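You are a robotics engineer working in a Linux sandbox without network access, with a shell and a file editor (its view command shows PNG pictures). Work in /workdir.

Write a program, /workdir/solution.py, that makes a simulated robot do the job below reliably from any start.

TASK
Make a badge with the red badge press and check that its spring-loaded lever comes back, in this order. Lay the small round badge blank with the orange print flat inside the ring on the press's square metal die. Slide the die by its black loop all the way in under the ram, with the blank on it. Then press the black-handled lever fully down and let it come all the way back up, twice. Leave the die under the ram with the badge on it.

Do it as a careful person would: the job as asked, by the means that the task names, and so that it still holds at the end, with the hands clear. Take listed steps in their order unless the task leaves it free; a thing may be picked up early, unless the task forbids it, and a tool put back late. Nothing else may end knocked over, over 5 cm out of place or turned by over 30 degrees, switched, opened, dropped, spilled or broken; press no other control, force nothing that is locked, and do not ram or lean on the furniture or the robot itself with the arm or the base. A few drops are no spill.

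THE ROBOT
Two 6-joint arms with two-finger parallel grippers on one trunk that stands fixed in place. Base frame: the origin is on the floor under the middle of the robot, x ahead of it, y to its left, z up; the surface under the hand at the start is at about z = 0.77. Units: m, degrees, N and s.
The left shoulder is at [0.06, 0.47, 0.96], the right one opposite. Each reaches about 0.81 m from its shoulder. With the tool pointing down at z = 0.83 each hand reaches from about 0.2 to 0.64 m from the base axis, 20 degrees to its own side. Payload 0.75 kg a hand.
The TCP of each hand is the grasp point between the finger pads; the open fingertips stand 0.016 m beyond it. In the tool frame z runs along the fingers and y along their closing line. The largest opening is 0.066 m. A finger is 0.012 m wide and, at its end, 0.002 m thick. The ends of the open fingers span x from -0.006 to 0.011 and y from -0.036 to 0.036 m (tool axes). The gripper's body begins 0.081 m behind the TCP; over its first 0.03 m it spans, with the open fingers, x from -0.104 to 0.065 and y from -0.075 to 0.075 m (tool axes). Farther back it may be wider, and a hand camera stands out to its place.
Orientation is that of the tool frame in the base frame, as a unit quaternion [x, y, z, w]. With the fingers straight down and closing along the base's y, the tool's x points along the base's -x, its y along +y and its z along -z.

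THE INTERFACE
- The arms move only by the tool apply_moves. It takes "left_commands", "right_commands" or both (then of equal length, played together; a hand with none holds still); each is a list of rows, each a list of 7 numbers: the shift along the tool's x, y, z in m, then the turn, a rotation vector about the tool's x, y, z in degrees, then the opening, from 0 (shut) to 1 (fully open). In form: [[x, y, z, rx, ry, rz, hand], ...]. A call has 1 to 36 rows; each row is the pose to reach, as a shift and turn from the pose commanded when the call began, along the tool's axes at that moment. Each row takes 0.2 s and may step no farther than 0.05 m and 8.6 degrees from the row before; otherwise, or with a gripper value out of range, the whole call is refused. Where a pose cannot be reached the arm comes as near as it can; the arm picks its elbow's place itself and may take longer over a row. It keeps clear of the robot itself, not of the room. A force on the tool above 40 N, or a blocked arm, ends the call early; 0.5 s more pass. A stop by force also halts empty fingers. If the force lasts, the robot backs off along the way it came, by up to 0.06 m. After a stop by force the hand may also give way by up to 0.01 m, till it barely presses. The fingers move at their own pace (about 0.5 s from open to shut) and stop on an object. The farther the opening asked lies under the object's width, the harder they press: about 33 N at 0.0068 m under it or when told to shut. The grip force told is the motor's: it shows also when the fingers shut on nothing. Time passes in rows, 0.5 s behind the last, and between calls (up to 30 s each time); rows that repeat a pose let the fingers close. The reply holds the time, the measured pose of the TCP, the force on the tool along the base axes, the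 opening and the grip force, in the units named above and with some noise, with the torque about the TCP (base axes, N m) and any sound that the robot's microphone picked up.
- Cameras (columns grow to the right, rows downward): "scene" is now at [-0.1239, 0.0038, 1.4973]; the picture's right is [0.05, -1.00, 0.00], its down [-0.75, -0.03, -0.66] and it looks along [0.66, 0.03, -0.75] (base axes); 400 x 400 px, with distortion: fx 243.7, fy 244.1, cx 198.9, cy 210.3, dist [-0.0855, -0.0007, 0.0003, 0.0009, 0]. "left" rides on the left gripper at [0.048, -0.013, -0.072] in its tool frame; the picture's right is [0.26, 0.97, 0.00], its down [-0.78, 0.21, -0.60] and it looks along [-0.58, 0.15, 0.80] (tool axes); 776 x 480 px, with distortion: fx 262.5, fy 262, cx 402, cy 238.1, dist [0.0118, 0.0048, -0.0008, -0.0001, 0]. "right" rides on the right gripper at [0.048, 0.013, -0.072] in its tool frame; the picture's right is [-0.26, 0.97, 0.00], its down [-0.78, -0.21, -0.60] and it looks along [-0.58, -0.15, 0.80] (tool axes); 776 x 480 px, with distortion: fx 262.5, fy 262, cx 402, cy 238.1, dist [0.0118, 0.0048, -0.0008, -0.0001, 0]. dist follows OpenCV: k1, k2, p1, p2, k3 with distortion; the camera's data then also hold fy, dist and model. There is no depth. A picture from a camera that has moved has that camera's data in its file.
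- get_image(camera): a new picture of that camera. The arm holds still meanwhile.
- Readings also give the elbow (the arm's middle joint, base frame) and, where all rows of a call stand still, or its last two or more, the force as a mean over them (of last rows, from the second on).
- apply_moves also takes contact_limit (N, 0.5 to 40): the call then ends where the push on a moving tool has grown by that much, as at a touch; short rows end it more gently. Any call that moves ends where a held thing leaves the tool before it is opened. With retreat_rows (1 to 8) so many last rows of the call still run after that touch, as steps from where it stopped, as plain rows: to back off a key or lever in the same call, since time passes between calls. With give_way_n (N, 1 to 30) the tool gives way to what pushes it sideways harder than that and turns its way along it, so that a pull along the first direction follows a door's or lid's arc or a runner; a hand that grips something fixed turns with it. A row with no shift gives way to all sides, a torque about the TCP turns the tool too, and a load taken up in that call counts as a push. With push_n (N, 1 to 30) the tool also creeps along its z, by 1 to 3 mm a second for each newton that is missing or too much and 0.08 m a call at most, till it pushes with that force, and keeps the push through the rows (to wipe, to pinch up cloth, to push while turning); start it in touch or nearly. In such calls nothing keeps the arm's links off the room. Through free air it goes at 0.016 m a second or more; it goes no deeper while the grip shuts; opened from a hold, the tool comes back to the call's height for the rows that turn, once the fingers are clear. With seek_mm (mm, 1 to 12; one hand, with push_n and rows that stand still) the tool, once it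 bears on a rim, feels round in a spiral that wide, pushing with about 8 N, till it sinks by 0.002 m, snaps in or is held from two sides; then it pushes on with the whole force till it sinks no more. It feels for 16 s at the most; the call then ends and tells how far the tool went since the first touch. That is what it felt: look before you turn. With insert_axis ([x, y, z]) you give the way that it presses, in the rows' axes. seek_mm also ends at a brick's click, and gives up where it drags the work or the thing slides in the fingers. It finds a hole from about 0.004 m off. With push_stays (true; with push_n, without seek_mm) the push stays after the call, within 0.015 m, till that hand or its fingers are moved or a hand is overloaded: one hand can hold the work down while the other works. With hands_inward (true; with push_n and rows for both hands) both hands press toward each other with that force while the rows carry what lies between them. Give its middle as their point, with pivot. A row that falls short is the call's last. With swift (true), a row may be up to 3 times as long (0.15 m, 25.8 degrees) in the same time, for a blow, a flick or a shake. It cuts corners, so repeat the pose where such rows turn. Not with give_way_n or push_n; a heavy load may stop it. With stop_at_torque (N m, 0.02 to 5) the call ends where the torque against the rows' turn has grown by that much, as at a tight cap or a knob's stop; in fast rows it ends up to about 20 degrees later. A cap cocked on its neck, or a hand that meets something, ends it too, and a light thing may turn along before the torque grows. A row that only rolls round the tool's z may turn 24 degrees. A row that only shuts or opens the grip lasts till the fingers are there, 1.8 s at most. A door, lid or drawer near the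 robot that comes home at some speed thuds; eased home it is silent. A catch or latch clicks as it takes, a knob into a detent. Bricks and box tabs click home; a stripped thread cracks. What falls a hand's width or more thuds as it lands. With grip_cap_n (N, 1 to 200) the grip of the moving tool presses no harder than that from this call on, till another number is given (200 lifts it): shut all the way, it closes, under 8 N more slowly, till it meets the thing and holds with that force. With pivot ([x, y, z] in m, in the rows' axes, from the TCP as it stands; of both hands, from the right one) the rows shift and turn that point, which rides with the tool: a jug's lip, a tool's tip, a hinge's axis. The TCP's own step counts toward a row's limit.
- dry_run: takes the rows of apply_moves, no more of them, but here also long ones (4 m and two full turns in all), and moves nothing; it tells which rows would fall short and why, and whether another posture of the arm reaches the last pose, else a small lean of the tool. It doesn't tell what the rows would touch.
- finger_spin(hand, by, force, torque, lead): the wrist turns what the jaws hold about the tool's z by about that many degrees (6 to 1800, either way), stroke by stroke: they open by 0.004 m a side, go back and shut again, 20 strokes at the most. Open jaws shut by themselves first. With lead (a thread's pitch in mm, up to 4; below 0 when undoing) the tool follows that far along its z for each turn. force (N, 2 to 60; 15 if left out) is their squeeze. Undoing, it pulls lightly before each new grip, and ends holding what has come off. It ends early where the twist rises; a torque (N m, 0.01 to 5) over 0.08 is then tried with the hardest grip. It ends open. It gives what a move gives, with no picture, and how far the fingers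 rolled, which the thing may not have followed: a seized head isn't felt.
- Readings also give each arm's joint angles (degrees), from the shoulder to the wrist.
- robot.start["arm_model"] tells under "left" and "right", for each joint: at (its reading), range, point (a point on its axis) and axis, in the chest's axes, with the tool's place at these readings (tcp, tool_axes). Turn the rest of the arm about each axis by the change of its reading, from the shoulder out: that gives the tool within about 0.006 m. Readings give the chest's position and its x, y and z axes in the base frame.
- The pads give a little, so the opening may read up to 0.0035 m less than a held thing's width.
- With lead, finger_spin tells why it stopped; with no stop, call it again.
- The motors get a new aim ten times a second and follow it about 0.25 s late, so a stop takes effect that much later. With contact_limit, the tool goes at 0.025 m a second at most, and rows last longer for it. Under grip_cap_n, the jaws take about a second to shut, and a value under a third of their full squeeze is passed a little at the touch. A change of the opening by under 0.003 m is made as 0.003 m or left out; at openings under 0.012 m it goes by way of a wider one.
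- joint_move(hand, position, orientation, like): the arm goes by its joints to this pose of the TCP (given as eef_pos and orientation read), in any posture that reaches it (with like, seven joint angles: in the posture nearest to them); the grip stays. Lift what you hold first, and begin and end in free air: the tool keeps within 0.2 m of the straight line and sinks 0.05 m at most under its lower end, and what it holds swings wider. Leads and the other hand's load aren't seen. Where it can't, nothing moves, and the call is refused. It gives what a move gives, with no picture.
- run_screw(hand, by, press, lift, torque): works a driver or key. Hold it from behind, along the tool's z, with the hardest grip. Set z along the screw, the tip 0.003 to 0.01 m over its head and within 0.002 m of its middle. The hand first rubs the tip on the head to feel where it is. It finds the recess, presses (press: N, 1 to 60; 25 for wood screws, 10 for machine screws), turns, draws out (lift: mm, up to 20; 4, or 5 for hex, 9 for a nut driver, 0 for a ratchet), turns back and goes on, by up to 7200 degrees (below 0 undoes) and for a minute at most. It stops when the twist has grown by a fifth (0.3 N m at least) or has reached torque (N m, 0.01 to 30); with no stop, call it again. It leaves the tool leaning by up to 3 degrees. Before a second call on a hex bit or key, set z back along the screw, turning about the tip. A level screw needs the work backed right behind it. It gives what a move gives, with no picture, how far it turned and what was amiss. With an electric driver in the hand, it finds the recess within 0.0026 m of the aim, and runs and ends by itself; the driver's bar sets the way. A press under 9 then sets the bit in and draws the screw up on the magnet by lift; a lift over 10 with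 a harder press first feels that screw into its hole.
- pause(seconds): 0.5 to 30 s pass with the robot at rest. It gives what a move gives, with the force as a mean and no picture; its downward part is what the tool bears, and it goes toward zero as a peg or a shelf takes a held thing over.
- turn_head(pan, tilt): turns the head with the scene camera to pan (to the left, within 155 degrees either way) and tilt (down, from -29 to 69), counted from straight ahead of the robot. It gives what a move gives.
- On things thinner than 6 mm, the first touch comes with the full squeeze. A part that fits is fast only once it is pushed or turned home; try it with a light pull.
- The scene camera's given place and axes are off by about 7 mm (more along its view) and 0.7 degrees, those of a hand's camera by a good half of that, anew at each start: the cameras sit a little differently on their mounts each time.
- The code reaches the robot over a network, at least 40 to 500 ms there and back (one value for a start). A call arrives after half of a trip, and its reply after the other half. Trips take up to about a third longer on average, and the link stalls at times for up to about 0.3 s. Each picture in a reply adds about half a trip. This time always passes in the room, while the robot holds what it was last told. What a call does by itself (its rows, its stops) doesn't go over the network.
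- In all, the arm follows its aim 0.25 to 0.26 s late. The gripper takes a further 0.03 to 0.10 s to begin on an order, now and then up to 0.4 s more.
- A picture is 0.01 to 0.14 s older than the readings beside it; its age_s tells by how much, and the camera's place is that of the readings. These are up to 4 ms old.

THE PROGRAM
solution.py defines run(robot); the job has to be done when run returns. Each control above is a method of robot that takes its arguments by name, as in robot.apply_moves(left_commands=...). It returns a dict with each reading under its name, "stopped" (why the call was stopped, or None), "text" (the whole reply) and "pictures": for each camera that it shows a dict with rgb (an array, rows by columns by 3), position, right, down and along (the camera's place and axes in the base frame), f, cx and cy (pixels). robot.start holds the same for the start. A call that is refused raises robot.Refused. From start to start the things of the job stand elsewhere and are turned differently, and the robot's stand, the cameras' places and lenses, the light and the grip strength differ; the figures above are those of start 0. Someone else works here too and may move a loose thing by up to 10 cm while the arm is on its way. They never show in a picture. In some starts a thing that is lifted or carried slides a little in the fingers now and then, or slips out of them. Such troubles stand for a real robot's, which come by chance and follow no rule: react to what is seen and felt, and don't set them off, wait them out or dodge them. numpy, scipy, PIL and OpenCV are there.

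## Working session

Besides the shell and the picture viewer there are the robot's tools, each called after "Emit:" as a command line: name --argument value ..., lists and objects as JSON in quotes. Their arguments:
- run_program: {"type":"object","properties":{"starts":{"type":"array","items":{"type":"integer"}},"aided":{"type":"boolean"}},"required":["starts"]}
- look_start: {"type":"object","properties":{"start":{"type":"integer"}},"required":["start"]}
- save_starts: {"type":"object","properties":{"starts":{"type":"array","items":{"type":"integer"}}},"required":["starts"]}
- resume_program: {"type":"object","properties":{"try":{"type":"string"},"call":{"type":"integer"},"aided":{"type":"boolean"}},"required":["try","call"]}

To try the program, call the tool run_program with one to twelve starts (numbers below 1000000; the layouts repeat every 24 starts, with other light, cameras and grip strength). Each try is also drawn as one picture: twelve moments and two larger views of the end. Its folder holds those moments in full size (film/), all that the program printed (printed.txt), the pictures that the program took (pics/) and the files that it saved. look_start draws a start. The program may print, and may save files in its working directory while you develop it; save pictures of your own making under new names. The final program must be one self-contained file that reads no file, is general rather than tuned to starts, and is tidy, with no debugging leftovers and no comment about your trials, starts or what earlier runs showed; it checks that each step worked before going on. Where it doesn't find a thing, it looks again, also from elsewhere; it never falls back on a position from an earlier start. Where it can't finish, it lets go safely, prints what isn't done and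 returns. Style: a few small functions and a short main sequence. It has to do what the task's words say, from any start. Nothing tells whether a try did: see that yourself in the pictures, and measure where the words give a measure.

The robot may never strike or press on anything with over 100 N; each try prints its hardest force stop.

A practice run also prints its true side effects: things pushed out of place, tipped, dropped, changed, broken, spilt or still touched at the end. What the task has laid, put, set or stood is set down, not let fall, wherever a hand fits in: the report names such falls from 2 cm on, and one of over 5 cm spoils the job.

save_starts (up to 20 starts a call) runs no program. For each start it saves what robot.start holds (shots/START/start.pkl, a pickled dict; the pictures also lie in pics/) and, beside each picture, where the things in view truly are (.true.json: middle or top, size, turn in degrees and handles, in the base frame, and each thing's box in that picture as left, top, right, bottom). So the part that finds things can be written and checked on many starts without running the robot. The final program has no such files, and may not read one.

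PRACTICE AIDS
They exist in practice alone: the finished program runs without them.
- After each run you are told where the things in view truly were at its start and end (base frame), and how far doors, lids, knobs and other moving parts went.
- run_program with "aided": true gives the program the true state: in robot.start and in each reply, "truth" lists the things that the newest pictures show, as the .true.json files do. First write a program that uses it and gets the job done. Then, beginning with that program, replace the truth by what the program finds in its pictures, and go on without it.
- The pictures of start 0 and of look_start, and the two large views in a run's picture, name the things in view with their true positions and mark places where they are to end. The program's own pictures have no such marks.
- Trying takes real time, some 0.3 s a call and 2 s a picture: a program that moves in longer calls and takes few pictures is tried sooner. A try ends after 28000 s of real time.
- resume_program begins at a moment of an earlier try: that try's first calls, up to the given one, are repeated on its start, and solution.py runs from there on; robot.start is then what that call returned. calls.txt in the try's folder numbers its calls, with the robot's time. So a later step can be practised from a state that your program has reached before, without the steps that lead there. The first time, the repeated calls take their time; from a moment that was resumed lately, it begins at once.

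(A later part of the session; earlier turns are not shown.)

View /workdir/m.png

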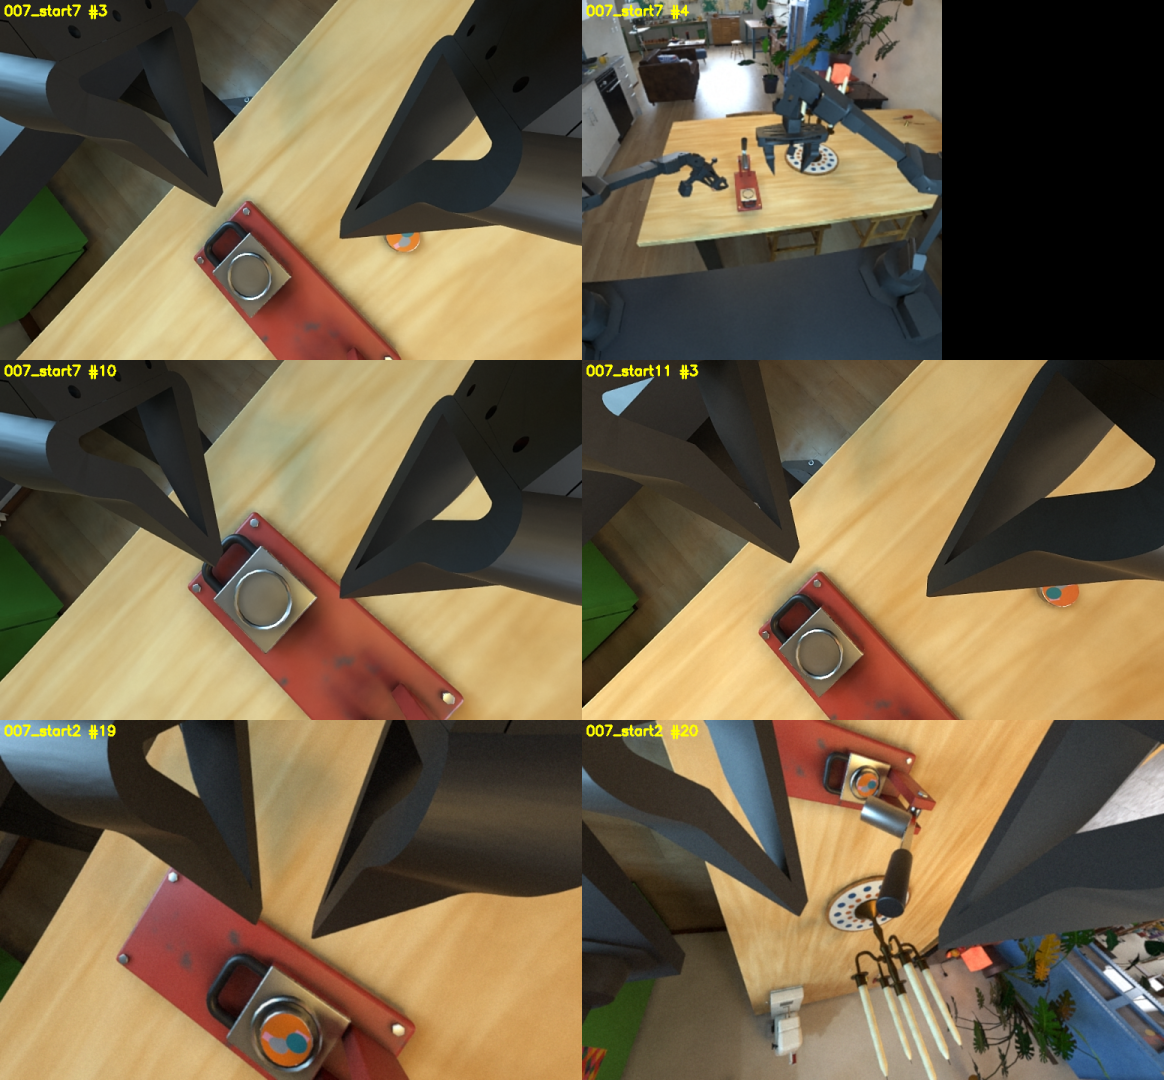

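View /workdir/runs/007_start2/film.png

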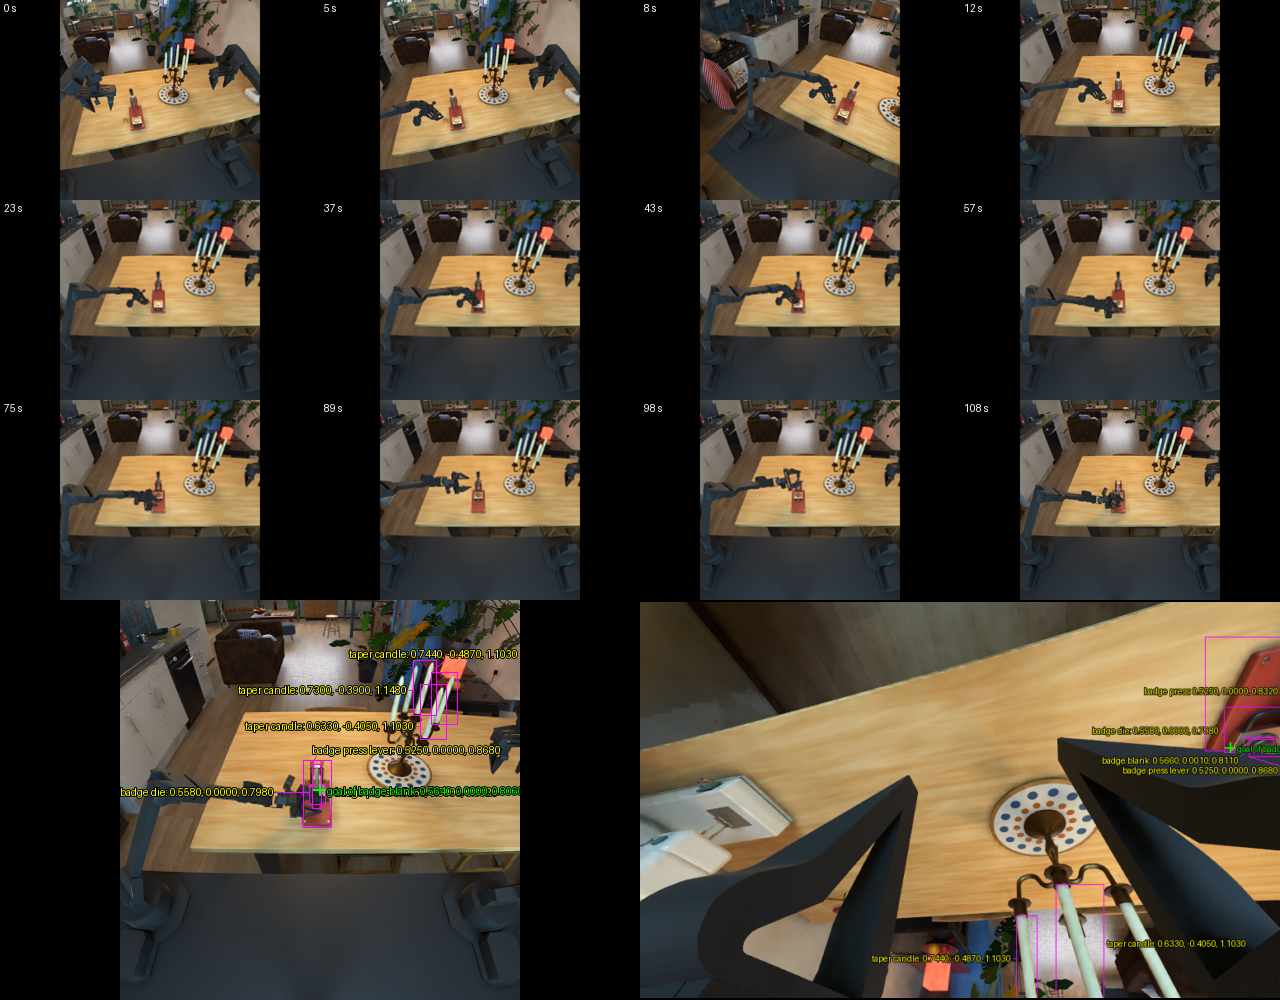

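```bash
cd /workdir && wc -l dev/main.py dev/dbg.py && sed -n 1,340p dev/main.py
```

```text
  653 dev/main.py
   54 dev/dbg.py
  707 total
"""Makes a badge with the left hand: blank into the ring, die under the ram, lever down and up twice."""
import itertools

import cv2
import numpy as np
from numpy.linalg import inv, norm
from scipy.ndimage import map_coordinates
from scipy.spatial.transform import Rotation

X, Y, Z = np.eye(3)
TABLE = 0.77
SHOULDER = np.array([0.06, 0.47, 0.96])
GAP = 0.066
TIP = np.array([0.003, 0.0, 0.016])  # the middle between the fingers' ends, from the TCP

# The press in its own frame: origin on the table under the middle of the drawn-out die, x along the slide.
BASE = ((-0.0695, -0.0541, 0.0060), (0.1797, 0.0541, 0.020))
POSTS = [((0.1365, y, 0.045), (0.1755, y + 0.013, 0.100)) for y in (-0.0278, 0.0148)]
BOLTS = [(x, y, 0.0232) for x in (-0.058, 0.167) for y in (-0.0454, 0.0454)]
DIE_HALF, DIE_TOP, DIE_TRAVEL = 0.035, 0.036, 0.095
RING_FLOOR, RING_TOP = 0.038, 0.043
LOOP = np.array([-0.063, 0.0, 0.028])
PIVOT = np.array([0.155, 0.0, 0.110])
LEVER_UP = 57  # degrees above level; the ram meets the blank when the lever is level
HANDLE, HANDLE_RADIUS = (0.145, 0.22), 0.013
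BLANK_RADIUS, PRINT_RADIUS, BLANK_HEIGHT = 0.019, 0.018, 0.007


class Trouble(Exception):
    """A step that could not be done."""


# Poses

def unit(v):
    return v / norm(v, axis=-1, keepdims=True)


def pose(position=(0, 0, 0), turn=(0, 0, 0)):
    """4x4 pose from a position and a rotation matrix or vector."""
    result = np.eye(4)
    result[:3, :3] = turn if np.ndim(turn) == 2 else Rotation.from_rotvec(turn).as_matrix()
    result[:3, 3] = position
    return result


def apply(frame, points):
    return np.asarray(points) @ frame[:3, :3].T + frame[:3, 3]


def turn_of(frame):
    return Rotation.from_matrix(frame[:3, :3]).as_rotvec()


def between(start, goal, step):
    """Evenly spaced poses that lead from start to goal."""
    shift, turn = goal[:3, 3] - start[:3, 3], turn_of(inv(start) @ goal)
    count = int(max(norm(shift) / step, norm(turn) / 0.1)) + 1
    return [pose(s * shift) @ start @ pose(turn=s * turn) for s in np.arange(1, count + 1) / count]


def leaning(heading, lean, roll=180):
    """Hand axes with the fingers leaning from straight down toward a heading; at roll 180 the camera is on top."""
    return Rotation.from_euler("ZYZ", [heading, 180 - lean, roll], degrees=True).as_matrix()


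def from_above(point, lean=34):
    """The pose at a point in which the camera looks down on the fingertips and the wrist has room to roll."""
    x, y, _ = point - SHOULDER
    return pose(point, leaning(np.degrees(np.arctan2(y, x)) - 15, lean))


def at_loop(press, slid, above=0.0):
    """The pose that has the loop's front bar between the fingertips, with the hand tipped away from the ram."""
    return press @ pose(LOOP + slid * X, -np.radians(22) * Y) @ pose((0, -0.002, above - 0.001), leaning(-90, 38))


def lever_frame(press, angle):
    return press @ pose(PIVOT, np.radians(angle) * Y)


def at_handle(press, angle):
    """The pose in which the open fingers straddle the handle and the upper one bears on it."""
    lean = np.interp(angle, (0, LEVER_UP), (65, 105))
    return lever_frame(press, angle) @ pose((-0.19, 0, -0.023), leaning(-82, lean, -90)) @ pose(0.028 * Z)


# Outlines: rows of (point, direction along the edge, direction in which the image's value falls)

def line(start, end, outward, count):
    start, end = np.array(start, float), np.array(end, float)
    return [(start + (end - start) * s, unit(end - start), outward) for s in np.linspace(0.08, 0.92, count)]


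def circle(centre, radius, count, sign=1):
    spokes = [np.array([np.cos(a), np.sin(a), 0]) for a in np.arange(count) * 2 * np.pi / count]
    return [(centre + radius * s, np.cross(Z, s), sign * s) for s in spokes]


def box_outline(box, eye, counts):
    """The edges that bound a box as seen from the eye, with so many points on those along x, y and z."""
    rows = []
    for axis, *sides in itertools.product(range(3), (0, 1), (0, 1)):
        start, end, outward = np.array(box[0]), np.array(box[1]), np.zeros(3)
        for other, side in zip(np.delete(range(3), axis), sides):
            start[other] = end[other] = box[side][other]
            outward[other] = 2 * side - 1
        if np.sum(outward * (eye - start) > 0) == 1:
            rows += line(start, end, outward, counts[axis])
    return rows


def press_outline(eye):
    return (box_outline(BASE, eye, (36, 14, 0))
            + [row for post in POSTS for row in box_outline(post, eye, (0, 0, 8))]
            + [row for bolt in BOLTS for row in circle(bolt, 0.0045, 8, -1)])


def die_outline():
    corners = DIE_HALF * np.array([X + Y, Y - X, -X - Y, X - Y, X + Y]) + DIE_TOP * Z
    return [row for a, b in zip(corners, corners[1:]) for row in line(a, b, -(a + b) * (X + Y), 14)]


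def handle_outline(eye):
    across = unit(np.cross(X, eye))
    return [row for side in (across, -across)
            for row in line(*(HANDLE_RADIUS * side - r * X for r in HANDLE), side, 15)]


def finger_outline():
    """The edges of both open fingers' ends, in the tool's frame."""
    rows = []
    for side in (1, -1):
        near, far = (np.array([x, side * GAP / 2, TIP[2]]) for x in (0.0078, -0.0018))
        back = near + side * 0.0026 * Y
        rows += line(back, back + 0.025 * np.array([0.213, side * 0.401, -1]), X, 12)
        rows += line(near, far, Z, 8)
        rows += line(far, far + 0.04 * np.array([-0.351, side * 0.094, -1]), -X, 14)
    return rows


# Pictures

class View:
    """An undistorted picture with colours relative to the tabletop's, and its camera's place as read."""

    def __init__(self, picture):
        self.focal = np.array([picture["f"], picture.get("fy", picture["f"])])
        self.centre = np.array([picture["cx"], picture["cy"]])
        axes = np.column_stack([picture[axis] for axis in ("right", "down", "along")])
        self.place = pose(picture["position"], Rotation.from_matrix(axes).as_rotvec())
        lens = np.vstack([np.column_stack([np.diag(self.focal), self.centre]), Z])
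        rgb = cv2.undistort(np.ascontiguousarray(picture["rgb"]), lens, np.array(picture.get("dist", [0] * 5), float))
        rgb = cv2.GaussianBlur(rgb.astype(np.float32), (0, 0), 0.7)
        yellow = rgb[..., 1] - rgb[..., 2] / 2
        r, g, b = np.moveaxis(rgb / np.median(rgb[yellow >= np.percentile(yellow, 85)], axis=0), -1, 0)
        black = cv2.dilate(((r < 0.36) & (r - g < 0.06)).astype(np.uint8), np.ones((3, 3)))
        self.dark, self.green, self.red = 1 - r, g.copy(), np.where(black, np.nan, r - g)
        self.orange = np.minimum(r - g, g - b + 0.1) / (r + 0.1)

    def pixels(self, points):
        """Pixels of points given in the camera's frame."""
        return points[..., :2] / np.maximum(points[..., 2:], 1e-3) * self.focal + self.centre

    def project(self, frame, outline):
        """An outline's points in the camera's frame, their pixels and their normals in the picture."""
        points, along, outward = (np.array(column, float) for column in zip(*outline))
        pixels = self.pixels(apply(frame, points))
        normals = unit(self.pixels(apply(frame, points + 1e-4 * along)) - pixels)[:, ::-1] * (1, -1)
        outward = self.pixels(apply(frame, points + 1e-4 * outward)) - pixels
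        return apply(frame, points), pixels, normals * np.sign(np.sum(normals * outward, 1, keepdims=True))

    def plan(self, image, height, half, step):
        """The image laid on a level square over the table, and the places of its cells in the base frame."""
        axis = np.arange(-half, half + step / 2, step)
        places = np.stack(np.meshgrid(0.6 + axis, axis, [TABLE + height], indexing="ij"), -1)[:, :, 0]
        pixels = self.pixels(apply(inv(self.place), places)).astype(np.float32)
        return np.nan_to_num(cv2.remap(image, pixels, None, cv2.INTER_LINEAR)), places


def sample(image, pixels):
    return map_coordinates(image, [pixels[..., 1], pixels[..., 0]], order=1, cval=np.nan)


def contrast(image, pixels, normals):
    """How clearly the image falls across an outline: each point counts from -1 to 1."""
    fall = sample(image, pixels - 3 * normals) - sample(image, pixels + 3 * normals)
    return np.nansum(np.clip(fall / 0.2, -1, 1), axis=-1)


def nearest_edges(image, pixels, normals, reach):
    """The steepest fall of the image along each normal, and how much to trust it."""
    steps = np.arange(-reach - 1, reach + 1.1, 0.5)
    profile = sample(image, pixels[:, None] + steps[:, None] * normals[:, None])
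    fall, steps = np.nan_to_num(profile[:, :-2] - profile[:, 2:]), steps[1:-1]
    peak = fall.max(1)
    share = np.clip(fall - peak[:, None] / 2, 0, None) * (np.abs(steps - steps[fall.argmax(1), None]) < 2.5)
    return pixels + (share @ steps / (share.sum(1) + 1e-9))[:, None] * normals, np.clip((peak - 0.02) / 0.04, 0, 1)


def fit(view, image, outline, guess, spread, search, about=None):
    """Lays an outline on the image's edges. Gives its frame in the camera's, and how many points met an edge.

    spread: how far the guess may be off, as three shifts and three turns of the frame `about` (else its own).
    search: the same in pixels."""
    about = guess if about is None else about
    prior = np.diag(np.maximum(spread, 1e-5) ** -2.0)

    def moved(x):
        return about @ pose(x[:3], x[3:]) @ inv(about) @ guess

    def solve(x, points, targets, normals, weights):
        local, here = apply(inv(moved(x)), points), view.pixels(points)
        slopes = np.column_stack([np.sum((view.pixels(apply(moved(x + d), local)) - here) * normals, 1) / 1e-5
                                  for d in 1e-5 * np.eye(6)])
        misses = np.sum((targets - here) * normals, 1)
        return x + np.linalg.solve(slopes.T * weights @ slopes + prior, slopes.T * weights @ misses - prior @ x)

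    points, pixels, normals = view.project(guess, outline)
    shifts = np.array(list(itertools.product(range(-search, search + 1, 2), repeat=2)))
    targets = pixels + shifts[contrast(image, pixels + shifts[:, None], normals).argmax()]
    x = solve(np.zeros(6), points, targets, normals, 0.05 * np.isfinite(sample(image, targets)))
    for reach in (8, 8, 6, 5, 4, 3, 2, 2, 2):
        points, pixels, normals = view.project(moved(x), outline)
        targets, trust = nearest_edges(image, pixels, normals, min(reach, search))
        misses = norm(targets - pixels, axis=1)
        x = solve(x, points, targets, normals, trust / (1 + (3 * misses / reach) ** 2) / reach)
    return moved(x), np.sum(trust * (misses < 1))


def clearest(view, image, outline, frames):
    """Which of the frames puts the outline best on the image."""
    return int(np.argmax([contrast(image, *view.project(frame, outline)[1:]) for frame in frames]))


def spot_press(view):
    """The press's frame from afar, or None."""
    red, places = view.plan(view.red, BASE[1][2], 0.6, 0.004)
    cells = np.stack(np.meshgrid(*[np.arange(-40, 41) * 0.004] * 2, indexing="ij"), -1)
    middle, found = np.mean(BASE, 0) * X + BASE[1][2] * Z, []
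    for yaw in np.radians(np.arange(-60, 61, 5)):
        x, y = np.moveaxis(cells @ pose(turn=yaw * Z)[:2, :2] + middle[:2], -1, 0)
        base = (BASE[0][0] < x) & (x < BASE[1][0]) & (abs(y) < BASE[1][1])
        shape = base & (np.maximum(abs(x - 0.01), abs(y)) > DIE_HALF)
        misses = cv2.matchTemplate(np.clip(red / 0.25, 0, 1), shape.astype(np.float32), cv2.TM_SQDIFF) / shape.sum()
        miss, _, (column, row), _ = cv2.minMaxLoc(misses)
        found.append((miss, pose(places[row + 40, column + 40], yaw * Z) @ pose(-middle)))
    _, press = min(found, key=lambda item: item[0])
    guess = inv(view.place) @ press
    outline = press_outline(inv(guess)[:3, 3]) + die_outline()
    press, count = fit(view, view.red, outline, guess, (0.01, 0.01, 0, 0, 0, 0.1), 2)
    return view.place @ press if count > 65 else None


def spot_blank(view):
    """The place of a reddish spot of the blank's size on the bare table, from afar, or None."""
    green, places = view.plan(view.green, BLANK_HEIGHT, 0.5, 0.002)
    red, _ = view.plan(view.red, BLANK_HEIGHT, 0.5, 0.002)
    radii = np.hypot(*np.meshgrid(*[np.arange(-15, 16) * 0.002] * 2))
    disc, around = radii < BLANK_RADIUS - 0.002, abs(radii - BLANK_RADIUS - 0.007) < 0.003

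    def mean(image, area):
        return cv2.filter2D(image, -1, area / area.sum())

    unevenness = np.sqrt(np.abs(mean(green ** 2, around) - mean(green, around) ** 2))
    scores = mean(green - red, around) - mean(green - red, disc) - 3 * unevenness
    scores *= (mean(red, disc) > 0.03) & (norm(places - SHOULDER, axis=-1) < 0.8)
    return places.reshape(-1, 3)[scores.argmax()] if scores.max() > 0.08 else None


# The arm

class Chain:
    """The arm's kinematics."""
    JOINTS = [0, 1, 3, 4, 5, 6]

    def __init__(self, start):
        model, chest = start["arm_model"]["left"], np.array(start["chest position"])
        self.rest = np.radians(model["at"])[self.JOINTS]
        self.points = np.array(model["point"])[self.JOINTS] + chest
        self.axes = unit(np.array(model["axis"])[self.JOINTS])
        self.tool = pose(model["tcp"] + chest, Rotation.from_matrix(np.transpose(model["tool_axes"])).as_rotvec())

    def forward(self, angles):
        """The tool's pose, and how it changes with each joint."""
        frame, joints = np.eye(4), []
        for point, axis, angle in zip(self.points, self.axes, angles - self.rest):
            joints.append((apply(frame, point), frame[:3, :3] @ axis))
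            frame = frame @ pose(point, axis * angle) @ pose(-point)
        frame = frame @ self.tool
        return frame, np.column_stack([np.r_[np.cross(axis, frame[:3, 3] - point), axis] for point, axis in joints])

    def inverse(self, goal, angles):
        """The joint angles for a pose that lie nearest to the given ones."""
        for _ in range(50):
            frame, slopes = self.forward(angles)
            miss = np.r_[goal[:3, 3] - frame[:3, 3], turn_of(goal @ inv(frame))]
            if np.abs(miss).max() < 1e-6:
                return angles
            step = np.linalg.solve(slopes.T @ slopes + 1e-6 * np.eye(6), slopes.T @ miss)
            angles = angles + step * min(1, 0.3 / np.abs(step).max())
        raise Trouble("a place is out of reach")


class Arm:
    """Takes the left fingertips to true poses, allowing for joint friction and for what the readings get wrong."""

    def __init__(self, robot):
        self.robot, self.chain = robot, Chain(robot.start)
        # How far each joint has to be aimed ahead of its goal, while its angle falls and while it rises.
        self.lead = np.radians([[-0.2, -2.2, -0.55, -0.25, -0.4, -0.2], [0.2, -0.35, 0.0, 0.1, 0.25, 0.25]])
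        self.turn_error, self.shift_error = np.eye(4), np.zeros(3)
        self.opening, self.mount = 1.0, None
        self.note(robot.start)
        self.aim = self.angles

    def note(self, reply):
        tool = pose(reply["left_eef_pos"], Rotation.from_quat(reply["left_orientation"]).as_rotvec())
        self.read = tool @ pose(TIP)
        self.angles = self.chain.inverse(tool, np.radians(reply["left_joint angles"])[Chain.JOINTS])
        self.gap = reply["left_finger_gap"]

    @property
    def tips(self):
        """The true pose of the middle between the fingers' ends."""
        return pose(self.read[:3, 3] + self.shift_error, (self.turn_error @ self.read)[:3, :3])

    @property
    def camera(self):
        return self.tips @ self.mount

    def correct(self, camera):
        """Takes in where the hand's camera truly is."""
        tips = camera @ inv(self.mount)
        self.turn_error = pose(turn=tips[:3, :3] @ self.read[:3, :3].T)
        self.shift_error = tips[:3, 3] - self.read[:3, 3]

    def as_read(self, tips):
        """The TCP's reading when the fingertips are truly at that pose."""
        return pose(tips[:3, 3] - self.shift_error, (inv(self.turn_error) @ tips)[:3, :3]) @ pose(-TIP)
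```

```bash
cd /workdir && sed -n 340,720p dev/main.py; echo ------; cat dev/dbg.py; echo -----; cat dev/lm.py
```

```text
        return pose(tips[:3, 3] - self.shift_error, (inv(self.turn_error) @ tips)[:3, :3]) @ pose(-TIP)

    def send(self, aims, **options):
        """Plays joint aims as rows, with more rows between those that lie far apart."""
        aims = [aim for a, b in zip([self.aim] + aims, aims)
                for aim in np.linspace(a, b, int(np.abs(b - a) @ (17, 17, 12, 7.5, 7.5, 7.5)) + 2)[1:]]
        for part in (aims[start:start + 36] for start in range(0, len(aims), 36)):
            before = inv(self.chain.forward(self.aim)[0])
            steps = [before @ self.chain.forward(aim)[0] for aim in part]
            rows = [np.r_[step[:3, 3], np.degrees(turn_of(step)), self.opening].tolist() for step in steps]
            reply = self.robot.apply_moves(left_commands=rows, **options)
            self.note(reply)
            self.aim = self.angles if reply["stopped"] else part[-1]
            if reply["stopped"]:
                raise Trouble(f"the arm was stopped ({reply['stopped']})")

    def follow(self, path, learn=False):
        """Goes along close poses. What is left of the way at the end of a free move teaches the joints' lead."""
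        aims, first, angles, turned = [self.aim], self.angles, self.angles, self.angles
        rising, joints, least = np.zeros(6, int), range(6), np.radians(0.08)
        for tips in path:
            angles = self.chain.inverse(self.as_read(tips), angles)
            going = np.abs(angles - turned) > least
            rising, turned = np.where(going, angles > turned, rising), np.where(going, angles, turned)
            aims.append(np.where(going, angles + self.lead[rising, joints], aims[-1]))
        self.send(aims[1:])
        if learn:
            left = np.clip((angles - self.angles) / 2, -0.005, 0.005)
            self.lead[rising, joints] += left * (np.abs(angles - first) > least)

    def move(self, *goals, step=0.02, learn=True):
        """Goes through poses in straight lines."""
        self.follow([tips for leg in zip((self.tips,) + goals, goals) for tips in between(*leg, step)], learn)

    def settle(self, goal, within=0.0015):
        for _ in range(6):
            if norm(goal[:3, 3] - self.tips[:3, 3]) > within:
                self.move(goal, step=0.01)

    def rise(self, height):
        """Goes straight up, if need be, to that height over the table."""
        if self.tips[2, 3] < TABLE + height - 0.005:
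            self.move(pose((TABLE + height - self.tips[2, 3]) * Z) @ self.tips, step=0.01, learn=False)

    def swing(self, goal):
        """Goes by the joints through free air, into the posture with the elbow up and the camera on top."""
        tool = self.as_read(goal)
        self.aim = self.chain.inverse(tool, np.radians((45, 25, 75, 10, 45, 160)))
        reply = self.robot.joint_move(hand="left", position=tool[:3, 3].tolist(),
                                      orientation=Rotation.from_matrix(tool[:3, :3]).as_quat().tolist(),
                                      like=np.insert(np.degrees(self.aim), 2, 0).tolist())
        self.note(reply)
        if reply["stopped"]:
            self.aim = self.angles

    def grip(self, gap, **options):
        self.opening = gap / GAP
        self.send([self.aim] * (2 if gap else 4), **options)

    def look(self):
        return take_view(self.robot, "left")

    def calibrate(self):
        """Finds how the camera sits on the hand, from the open fingers in its picture."""
        view = self.look()
        given = inv(view.place) @ self.read @ pose(-TIP)
        fits = [fit(view, view.dark, finger_outline(), pose(depth * Z) @ given,
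                    (0.005, 0.005, 0.008, 0.004, 0.004, 0.004), 36, np.eye(4)) for depth in (-0.008, 0, 0.008)]
        tool, count = max(fits, key=lambda item: item[1])
        self.mount = inv(tool @ pose(TIP))
        return count > 50


# Finding things

def take_view(robot, camera):
    return View(robot.get_image(camera=camera)["pictures"][camera])


def far_views(robot):
    """Pictures from each camera, then from the head turned other ways."""
    for camera in ("scene", "left", "right"):
        yield take_view(robot, camera)
    for pan in (30, -30, 0):
        robot.turn_head(pan=pan, tilt=50)
        yield take_view(robot, "scene")


def find_press(robot):
    for press in map(spot_press, far_views(robot)):
        if press is not None:
            return press
    raise Trouble("the press was not found")


def sight(arm, press, view, search=30):
    """Corrects the hand's pose by the press in its picture. False if the press doesn't show well enough."""
    guess = inv(arm.camera) @ press
    outline = press_outline(inv(guess)[:3, 3])
    found, count = fit(view, view.red, outline, guess, (0.02,) * 3 + (0.06,) * 3, search, np.eye(4))
    if count >= 45:
        arm.correct(press @ inv(found))
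    return count >= 45


def see_die(arm, press, view):
    """Where the die is, as its shift in the press's frame."""
    if sight(arm, press, view):
        seen = inv(arm.camera) @ press
        frames = [seen @ pose(slid * X) for slid in np.linspace(0, DIE_TRAVEL, 50)]
        guess = frames[clearest(view, view.red, die_outline(), frames)]
        found, count = fit(view, view.red, die_outline(), guess, (0.005, 0.002, 0.001, 0, 0, 0), 6)
        if count >= 14:
            return (inv(seen) @ found)[:3, 3]
    raise Trouble("the die was not seen")


def see_blank(arm, view, guesses, search):
    """The middle of the blank's print, if it shows near one of the guesses, else None."""
    fits = [fit(view, view.orange, circle(np.zeros(3), PRINT_RADIUS, 40), inv(arm.camera) @ pose(guess),
                (0.05, 0.05, 0.02, 0, 0, 0), search) for guess in guesses]
    found, count = max(fits, key=lambda item: item[1])
    return (arm.camera @ found)[:3, 3] if count >= 20 else None


def look_for_blank(arm):
    """The blank, if it lies in sight below the hand, on the table or on the press."""
    x, y, _ = arm.camera[:3, 3]
    return see_blank(arm, arm.look(), [(x, y, TABLE + z + BLANK_HEIGHT) for z in (0, BASE[1][2], RING_FLOOR)], 160)


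def lookout(press):
    return from_above(apply(press, (-0.03, 0.10, 0.16)))


def hover(arm, press, place, height):
    """The pose over a place from which to take the blank: leaning more if it is far, square to the press if near."""
    x, y, z = apply(inv(press), place)
    if abs(y) < 0.088 and (x > 0.04 or z < DIE_TOP):
        return press @ pose((x, y, z + height), leaning(-85, 38))
    return from_above(place + height * Z, 34 if norm((place - SHOULDER)[:2]) < 0.68 else 41)


def find_blank(arm, press):
    """Looks below the hand, then closely at what the far views suggest, then over the press and the table."""
    def places():
        arm.move(lookout(press))
        yield from (place for place in map(spot_blank, far_views(arm.robot)) if place is not None)
        yield from apply(press, [(0, 0.04, DIE_TOP), (0.12, 0.13, 0), (0.12, 0.27, 0), (0, 0.27, 0), (0, 0.13, 0)])

    blank = look_for_blank(arm)
    for place in places() if blank is None else ():
        if apply(inv(press), place)[1] > 0.03:
            arm.move(hover(arm, press, place, 0.08))
            blank = look_for_blank(arm)
            if blank is not None:
                break
    if blank is None:
        raise Trouble("the blank was not found")
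    return blank


def ring_offset(arm, press):
    """How far the die is slid in, and how far the blank's print is from where it lies when flat in the ring."""
    view = arm.look()
    die = see_die(arm, press, view)
    home = apply(press, die + (RING_FLOOR + BLANK_HEIGHT) * Z)
    blank = see_blank(arm, view, [home, home + 0.012 * Z], 40)
    if blank is None:
        raise Trouble("the blank was not seen at the die")
    return die[0], blank - home


# The steps

def pick_up(arm, press, blank):
    """Closes in on the blank, looking again at each stop, and takes it by its rim."""
    arm.grip(0.056)
    height = 0.07
    for _ in range(6):
        arm.settle(hover(arm, press, blank, height), height / 10)
        before, blank = blank, look_for_blank(arm)
        if blank is None:
            raise Trouble("the blank is no longer where it was")
        moved = norm((blank - before)[:2])
        if height < 0.07 and moved < 0.004:
            break
        height = 0.015 if moved < 0.03 else 0.07
        arm.rise(blank[2] - TABLE + height)
    arm.settle(hover(arm, press, blank, 0.015))
    on_die = blank[2] > TABLE + DIE_TOP
    arm.move(hover(arm, press, blank, TABLE + RING_TOP + 0.003 - blank[2] if on_die else -0.003), step=0.006, learn=False)
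    arm.grip(0, grip_cap_n=15)
    if abs(arm.gap - 2 * BLANK_RADIUS) > 0.005:
        raise Trouble("the fingers missed the blank")


def set_in_ring(arm, press):
    """Carries the blank round the ram, lines it up with the ring and lets go just over the ring's floor."""
    release = TABLE + RING_TOP + 0.004
    x, y, _ = apply(inv(press), arm.tips[:3, 3])
    lean = np.degrees(np.arccos(-arm.tips[2, 2]))
    way = [(x, max(y, 0.1)), (0, max(y, 0.1)), (0, 0)] if x > 0.04 else [(0, 0)]
    arm.rise(0.065)
    arm.move(*(from_above(apply(press, (x, y, 0.065)), lean) for x, y in way))
    for _ in range(8):
        _, offset = ring_offset(arm, press)
        tips = arm.tips
        low, off = tips[2, 3] < release + 0.004, norm(offset[:2])
        if low and off < 0.002:
            break
        goal = from_above(np.r_[(tips[:3, 3] - offset)[:2], release], lean)
        if off < 0.0015 and tips[2, 3] < release + 0.014:
            arm.move(goal, step=0.004, learn=False)
        else:
            arm.settle(pose(0.010 * Z) @ goal, 0.0012)
    arm.move(goal, step=0.004, learn=False) if not low else None
    arm.grip(0.05)


def lay_blank(arm, press):
    pick_up(arm, press, find_blank(arm, press))
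    set_in_ring(arm, press)
    arm.rise(0.085)
    _, offset = ring_offset(arm, press)
    if norm(offset[:2]) > 0.0035 or abs(offset[2]) > 0.005:
        raise Trouble("the blank is not flat in the ring")


def check_die(arm, press):
    """Looks under the ram from the side: is the die all the way in, with the blank in its ring?"""
    arm.move(press @ pose((0.05, 0.07, 0.10), leaning(-70, 38)))
    slid, offset = ring_offset(arm, press)
    if norm(offset[:2]) > 0.006:
        raise Trouble("the blank has left the ring")
    return slid > DIE_TRAVEL - 0.003


def slide_die(arm, press):
    arm.grip(0.026)
    arm.move(at_loop(press, 0, 0.06))
    slid = see_die(arm, press, arm.look())[0]
    arm.move(at_loop(press, slid, 0.02))
    slid = see_die(arm, press, arm.look())[0]
    arm.settle(at_loop(press, slid, 0.018), 0.002)
    arm.move(at_loop(press, slid), step=0.006, learn=False)
    arm.grip(0, grip_cap_n=10)
    if not 0.005 < arm.gap < 0.015:
        raise Trouble("the fingers missed the loop")
    arm.move(at_loop(press, DIE_TRAVEL + 0.007), step=0.006, learn=False)
    arm.grip(0.026)
    arm.move(at_loop(press, DIE_TRAVEL, 0.03), at_loop(press, 0.05, 0.06), step=0.01)
    if not check_die(arm, press):
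        raise Trouble("the die is not all the way in")


def beside_handle(press):
    return at_handle(press, LEVER_UP + 6) @ pose(-0.09 * Z)


def see_lever(arm, press):
    """The lever's angle, seen from beside its handle."""
    arm.move(beside_handle(press) @ pose(0.07 * X))
    view = arm.look()
    sight(arm, press, view)
    angles = np.arange(0, LEVER_UP + 10, 0.5)
    frames = [inv(arm.camera) @ lever_frame(press, angle) for angle in angles]
    outline = handle_outline(inv(frames[-20])[:3, 3])
    return angles[clearest(view, view.dark, outline, frames)]


def hand_angle(arm, press):
    """The angle at which the upper finger holds the lever."""
    x, _, z = apply(inv(press) @ arm.tips, -0.028 * Z) - PIVOT
    return np.degrees(np.arctan2(z, -x) + np.arctan2(0.023, 0.19))


def work_lever(arm, press):
    """Presses the handle down until it goes no farther, then eases it up and lets the spring finish."""
    def arc(start, end):
        arm.follow([at_handle(press, angle) for angle in np.linspace(start, end, int(abs(end - start) / 3) + 2)[1:]])

    top = LEVER_UP + 6
    arm.move(beside_handle(press), at_handle(press, top))
    arc(top, 2)
    reached = [hand_angle(arm, press)]
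    for aim in np.arange(2, -16, -2.5):
        arc(aim, aim - 2.5)
        reached.append(hand_angle(arm, press))
        down = len(reached) > 2 and reached[-3] - reached[-1] < 1.5 and reached[-1] < 5
        if down:
            break
    arc(aim - 2.5, top)
    arm.move(beside_handle(press))
    if not down:
        raise Trouble("the lever did not go fully down")
    if see_lever(arm, press) < LEVER_UP - 4:
        raise Trouble("the lever did not come back up")


def run(robot):
    arm = Arm(robot)
    arm.calibrate()
    press = find_press(robot)
    arm.swing(lookout(press))
    sight(arm, press, arm.look(), 60)
    lay_blank(arm, press)
    slide_die(arm, press)
    arm.grip(GAP)
    see_lever(arm, press)
    work_lever(arm, press)
    work_lever(arm, press)
    check_die(arm, press)
    arm.move(lookout(press))
------


# ---- development wrapper ----
import pickle, functools
np.set_printoptions(precision=1, suppress=True, linewidth=220)
LOG = []; ST = dict(reply=None, press=None, arm=None)
def tr():
    T = (ST['reply'] or {}).get('truth')
    if not T or not [t for t in T if 'top' in t]: return ''
    die = np.array([t for t in T if 'top' in t][0]['top'])
    slid = [t for t in T if t.get('moves') == 'slides'][0]['now']
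    lev = [t['now'] for t in T if t.get('moves') == 'turns']
    b = [t for t in T if t['name'] == 'badge blank']
    return f"TRUE slid {slid*1000:.1f} lever {lev and lev[0]} blank {b and (np.array(b[0]['centre']) - die + [slid, 0, DIE_TOP]) * 1000} tilt {b and b[0]['tilt']}"
def loc(p):
    return None if p is None else (apply(inv(ST['press']), p) * 1000 if ST['press'] is not None else p * 1000)
_note = Arm.note
def note(self, reply):
    ST['reply'] = reply; ST['arm'] = self; _note(self, reply)
    print(f"   t {reply['time_s']:.0f} tips {loc(self.tips[:3, 3])} gap {self.gap*1000:.1f} F {np.array(reply['left_ft_force']).round()} {tr()}", reply.get('stopped') or '')
Arm.note = note
_fit = fit; CNT = []
def fit(*a, **k):
    r = _fit(*a, **k); CNT.append(round(r[1])); return r
def take_view(robot, camera):
    r = robot.get_image(camera=camera); arm = ST['arm']
    LOG.append(('look', dict(camera=camera, picture=r['pictures'][camera], truth=r.get('truth'), read=arm.read, tips=arm.tips, mount=arm.mount, gap=arm.gap, press=ST['press'])))
    print(f' look #{len(LOG)-1} {camera}')
    return View(r['pictures'][camera])
def wrap(name, fmt):
    f = globals()[name]
    def g(*a, **k):
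        n = len(CNT); old = ST['arm'].tips
        if fmt is None: print('==', name)
        r = f(*a, **k)
        if fmt is not None: print(' ', name, CNT[n:], fmt(r, old))
        return r
    globals()[name] = g
def _p(r, old):
    if r is not None: ST['press'] = r
    return None if r is None else (r[:3, 3] * 1000, np.degrees(turn_of(r)))
wrap('spot_press', _p)
wrap('spot_blank', lambda r, o: loc(r))
wrap('see_blank', lambda r, o: loc(r))
wrap('sight', lambda r, o: f"{r} jump {(ST['arm'].tips - o)[:3, 3] * 1000} tips {loc(ST['arm'].tips[:3, 3])} turn {np.degrees(turn_of(ST['arm'].turn_error))}")
wrap('see_die', lambda r, o: r * 1000)
wrap('ring_offset', lambda r, o: r[1] * 1000)
wrap('see_lever', lambda r, o: r)
wrap('hand_angle', lambda r, o: round(r, 1))
for n in ('pick_up', 'set_in_ring', 'find_blank', 'slide_die', 'work_lever', 'check_die'): wrap(n, None)
_run = run
def run(robot):
    try: _run(robot)
    finally: pickle.dump(LOG, open('log.pkl', 'wb'))
-----
# lm.py out cols run:idx ...   montage of logged looks
import sys,pickle,cv2,numpy as np
out,cols=sys.argv[1],int(sys.argv[2]); ims=[]; C={}
for a in sys.argv[3:]:
    r,ids=a.split(':')
    L=C.setdefault(r,pickle.load(open(f'runs/{r}/log.pkl','rb')))
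    for i in map(int,ids.split(',')):
        im=L[i][1]['picture']['rgb'][...,::-1].copy()
        if im.shape[1]==776: im=im[::-1,::-1].copy()
        else: im=np.pad(cv2.resize(im,(480,480)),((0,0),(0,296),(0,0)))
        cv2.putText(im,f'{r} #{i}',(5,20),0,0.6,(0,255,255),2); ims.append(im)
while len(ims)%cols: ims.append(ims[0]*0)
m=np.vstack([np.hstack(ims[i:i+cols]) for i in range(0,len(ims),cols)])
cv2.imwrite(out,cv2.resize(m,None,fx=0.75,fy=0.75,interpolation=cv2.INTER_AREA))
```

```bash
cd /workdir && ls runs | tail; cat runs/007_start2/printed.txt | tail -90; cat runs/007_start2/calls.txt | tail -12; ls runs/007_start2 runs/007_start2/film
```

```text
003_start0
004_start0
005_start7
005_start8
006_start8
007_start11
007_start2
007_start7
   t 30 tips [ 53.6 100.8  60.2] gap 36.7 F [-1.  0. -9.] TRUE slid 0.0 lever -0.0 blank [49. 96. 56.] tilt 0 
   t 37 tips [-0.8  0.6 63.6] gap 36.7 F [-14.  14.   2.] TRUE slid 0.0 lever -0.0 blank [-5. -2. 59.] tilt 1 
 look #13 left
  sight [62] True jump [-1.1 -6.2  0.3] tips [-2.  -5.6 63.8] turn [ 3.3 -3.  -5.8]
  see_die [62, 27] [0.6 0.  0.3]
  see_blank [28, 28] [-3.6 -2.4 65. ]
  ring_offset [62, 27, 28, 28] [-4.2 -2.4 19.7]
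   t 38 tips [ 2.9 -3.2 57.8] gap 36.7 F [ 3. -4.  6.] TRUE slid 0.0 lever -0.0 blank [ 0.  0. 53.] tilt 1 
 look #14 left
  sight [64] True jump [-0.1 -0.1  0.2] tips [ 2.7 -3.3 57.9] turn [ 3.2 -3.2 -5.8]
  see_die [64, 29] [0.5 0.  0.6]
  see_blank [35, 35] [ 1.2 -0.  58.9]
  ring_offset [64, 29, 35, 35] [ 0.7 -0.1 13.3]
   t 40 tips [ 3.6 -2.5 48.2] gap 36.7 F [ 2. -3.  5.] TRUE slid 0.0 lever -0.0 blank [ 0.  1. 43.] tilt 1 
 look #15 left
  sight [60] True jump [-0.5 -0.2 -0.3] tips [ 3.  -2.7 47.9] turn [ 3.2 -3.  -5.9]
  see_die [60, 29] [0.6 0.1 0.7]
  see_blank [30, 16] [ 1.4  0.6 48.8]
  ring_offset [60, 29, 30, 16] [0.8 0.5 3.1]
   t 41 tips [ 2.7 -2.2 46.6] gap 49.7 F [-1.  1.  5.] TRUE slid -0.0 lever -0.0 blank [ 0.  1. 42.] tilt 0 
   t 43 tips [ 2.4 -0.9 81.8] gap 49.7 F [-1.  1. -9.] TRUE slid 0.0 lever -0.0 blank [ 0.  1. 41.] tilt 0 
 look #16 left
  sight [76] True jump [0.9 1.8 0. ] tips [ 3.3  0.9 81.9] turn [ 2.6 -2.9 -5.5]
  see_die [76, 32] [0.3 0.3 0.3]
  see_blank [28, 18] [ 1.2  1.5 46.4]
  ring_offset [76, 32, 28, 18] [0.9 1.3 1.2]
== slide_die
   t 45 tips [ 3.7  0.4 84.1] gap 25.7 F [-1.  1. -9.] TRUE slid 0.0 lever -0.0 blank [ 0.  1. 41.] tilt 0 
   t 52 tips [-84.1  -2.   82.8] gap 25.7 F [ 12. -12.  -8.] TRUE slid 0.0 lever -0.0 blank [ 0.  1. 41.] tilt 0 
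 look #17 left
  sight [92] True jump [-5.5 -4.4  1.1] tips [-89.6  -6.4  83.8] turn [ 2.3 -2.9 -6.4]
  see_die [92, 25] [0.8 0.2 0. ]
   t 54 tips [-68.5  -2.5  47.6] gap 25.7 F [-8.  9.  9.] TRUE slid 0.0 lever -0.0 blank [ 0.  1. 41.] tilt 0 
 look #18 left
  sight [78] True jump [-0.1 -1.9  1.2] tips [-68.7  -4.4  48.7] turn [ 1.6 -2.8 -6.7]
  see_die [78, 30] [0.7 0.2 0.4]
   t 56 tips [-66.2  -2.   45.3] gap 25.7 F [-5.  5.  6.] TRUE slid 0.0 lever -0.0 blank [ 0.  1. 41.] tilt 0 
   t 57 tips [-68.1  -2.   43.7] gap 25.7 F [ 2. -0.  3.] TRUE slid 0.0 lever -0.0 blank [ 0.  1. 41.] tilt 0 
   t 59 tips [-62.   -2.8  28.8] gap 25.7 F [-8.  8.  9.] TRUE slid 0.0 lever -0.0 blank [ 0.  1. 41.] tilt 0 
   t 61 tips [-59.3  -3.3  29.5] gap 9.9 F [-2.  4.  7.] TRUE slid 0.9 lever -0.0 blank [ 0.9  1.  42. ] tilt 0 
   t 69 tips [33.8 -7.1 31. ] gap 10.1 F [-25.  18.  12.] TRUE slid 95.0 lever -0.0 blank [96.  1. 42.] tilt 0 
   t 70 tips [40.1 -6.  34.2] gap 26.3 F [-16.  10.  10.] TRUE slid 95.0 lever -0.0 blank [96.  1. 41.] tilt 0 
   t 75 tips [-35.4  -2.2  81.1] gap 26.3 F [ 14. -11.  -8.] TRUE slid 95.0 lever -0.0 blank [96.  1. 41.] tilt 0 
== check_die
   t 79 tips [50.2 70.8 99. ] gap 26.3 F [-17.  10.   2.] TRUE slid 95.0 lever -0.0 blank [96.  1. 41.] tilt 0 
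 look #19 left
  sight [61] True jump [ 3.4  7.3 -3.5] tips [53.7 78.  95.5] turn [ 2.9 -2.6 -5.7]
  see_die [61, 22] [94.7  0.9  1.1]
  see_blank [32, 33] [95.7  2.4 50.7]
  ring_offset [61, 22, 32, 33] [1.  1.5 4.6]
   t 81 tips [54.3 78.  96.1] gap 66.0 F [-6.  3.  4.] TRUE slid 95.0 lever -0.0 blank [96.  1. 41.] tilt 0 
   t 89 tips [ 19.   60.5 236.2] gap 66.0 F [ 16. -11.  -3.] TRUE slid 95.0 lever -0.0 blank [96.  1. 41.] tilt 0 
   t 93 tips [ -1.1  49.  331. ] gap 66.0 F [ 1. -1. -7.] TRUE slid 95.0 lever -0.0 blank [96.  1. 41.] tilt 0 
 look #20 left
  sight [62] True jump [-1.1 -8.9  6.7] tips [ -2.2  40.1 337.8] turn [ 2.9 -3.8 -4.3]
  see_lever [62] 60.0
== work_lever
   t 98 tips [ 57.  -26.3 268.2] gap 66.0 F [-15.  11.   2.] TRUE slid 95.0 lever -0.0 blank [96.  1. 41.] tilt 0 
   t 105 tips [-27.3 -27.6  97.3] gap 66.0 F [-9.  9. 10.] TRUE slid 95.0 lever 52.7 blank [96.  1. 41.] tilt 0 
  hand_angle [] 6.3
   t 106 tips [-26.8 -27.8  88.7] gap 66.0 F [ 7. -6. 11.] TRUE slid 95.0 lever 54.9 blank [96.  1. 41.] tilt 0 
  hand_angle [] 3.8
   t 107 tips [-25.4 -28.8  84.6] gap 66.0 F [ 2.  0. 13.] TRUE slid 94.9 lever 55.8 blank [95.9  1.  41. ] tilt 1 
  hand_angle [] 2.4
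   t 108 tips [-23.1 -31.6  86.2] gap 66.0 F [-3.  1.  2.] TRUE slid 94.3 lever 55.4 blank [96.3  1.  41. ] tilt 1 stopped in row 2 (left hand): the force on the tool passed its limit at 40 N (the readings are from after the stop); the commanded pose is now the measured one
Traceback (most recent call last):
  File "solution.py", line 706, in run
    try: _run(robot)
         ~~~~^^^^^^^
  File "solution.py", line 650, in run
    work_lever(arm, press)
    ~~~~~~~~~~^^^^^^^^^^^^
  File "solution.py", line 688, in g
    r = f(*a, **k)
  File "solution.py", line 627, in work_lever
    arc(aim, aim - 2.5)
    ~~~^^^^^^^^^^^^^^^^
  File "solution.py", line 620, in arc
    arm.follow([at_handle(press, angle) for angle in np.linspace(start, end, int(abs(end - start) / 3) + 2)[1:]])
    ~~~~~~~~~~^^^^^^^^^^^^^^^^^^^^^^^^^^^^^^^^^^^^^^^^^^^^^^^^^^^^^^^^^^^^^^^^^^^^^^^^^^^^^^^^^^^^^^^^^^^^^^^^^^^
  File "solution.py", line 365, in follow
    self.send(aims[1:])
    ~~~~~~~~~^^^^^^^^^^
  File "solution.py", line 354, in send
    raise Trouble(f"the arm was stopped ({reply['stopped']})")
<run_path>.Trouble: the arm was stopped (stopped in row 2 (left hand): the force on the tool passed its limit at 40 N (the readings are from after the stop); the commanded pose is now the measured one)
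50 75.1 s apply_moves
51 79.3 s apply_moves
52 79.5 s get_image
53 81.3 s apply_moves
54 89.2 s apply_moves
55 92.6 s apply_moves
56 92.8 s get_image
57 98.3 s apply_moves
58 104.6 s apply_moves
59 105.7 s apply_moves
60 106.8 s apply_moves
61 108.1 s apply_moves
runs/007_start2:
calls.txt
film
film.png
log.pkl
pics
printed.txt
solution.py

runs/007_start2/film:
00_0s.png
01_5s.png
02_8s.png
03_12s.png
04_23s.png
05_37s.png
06_43s.png
07_57s.png
08_75s.png
09_89s.png
10_98s.png
11_108s.png
```

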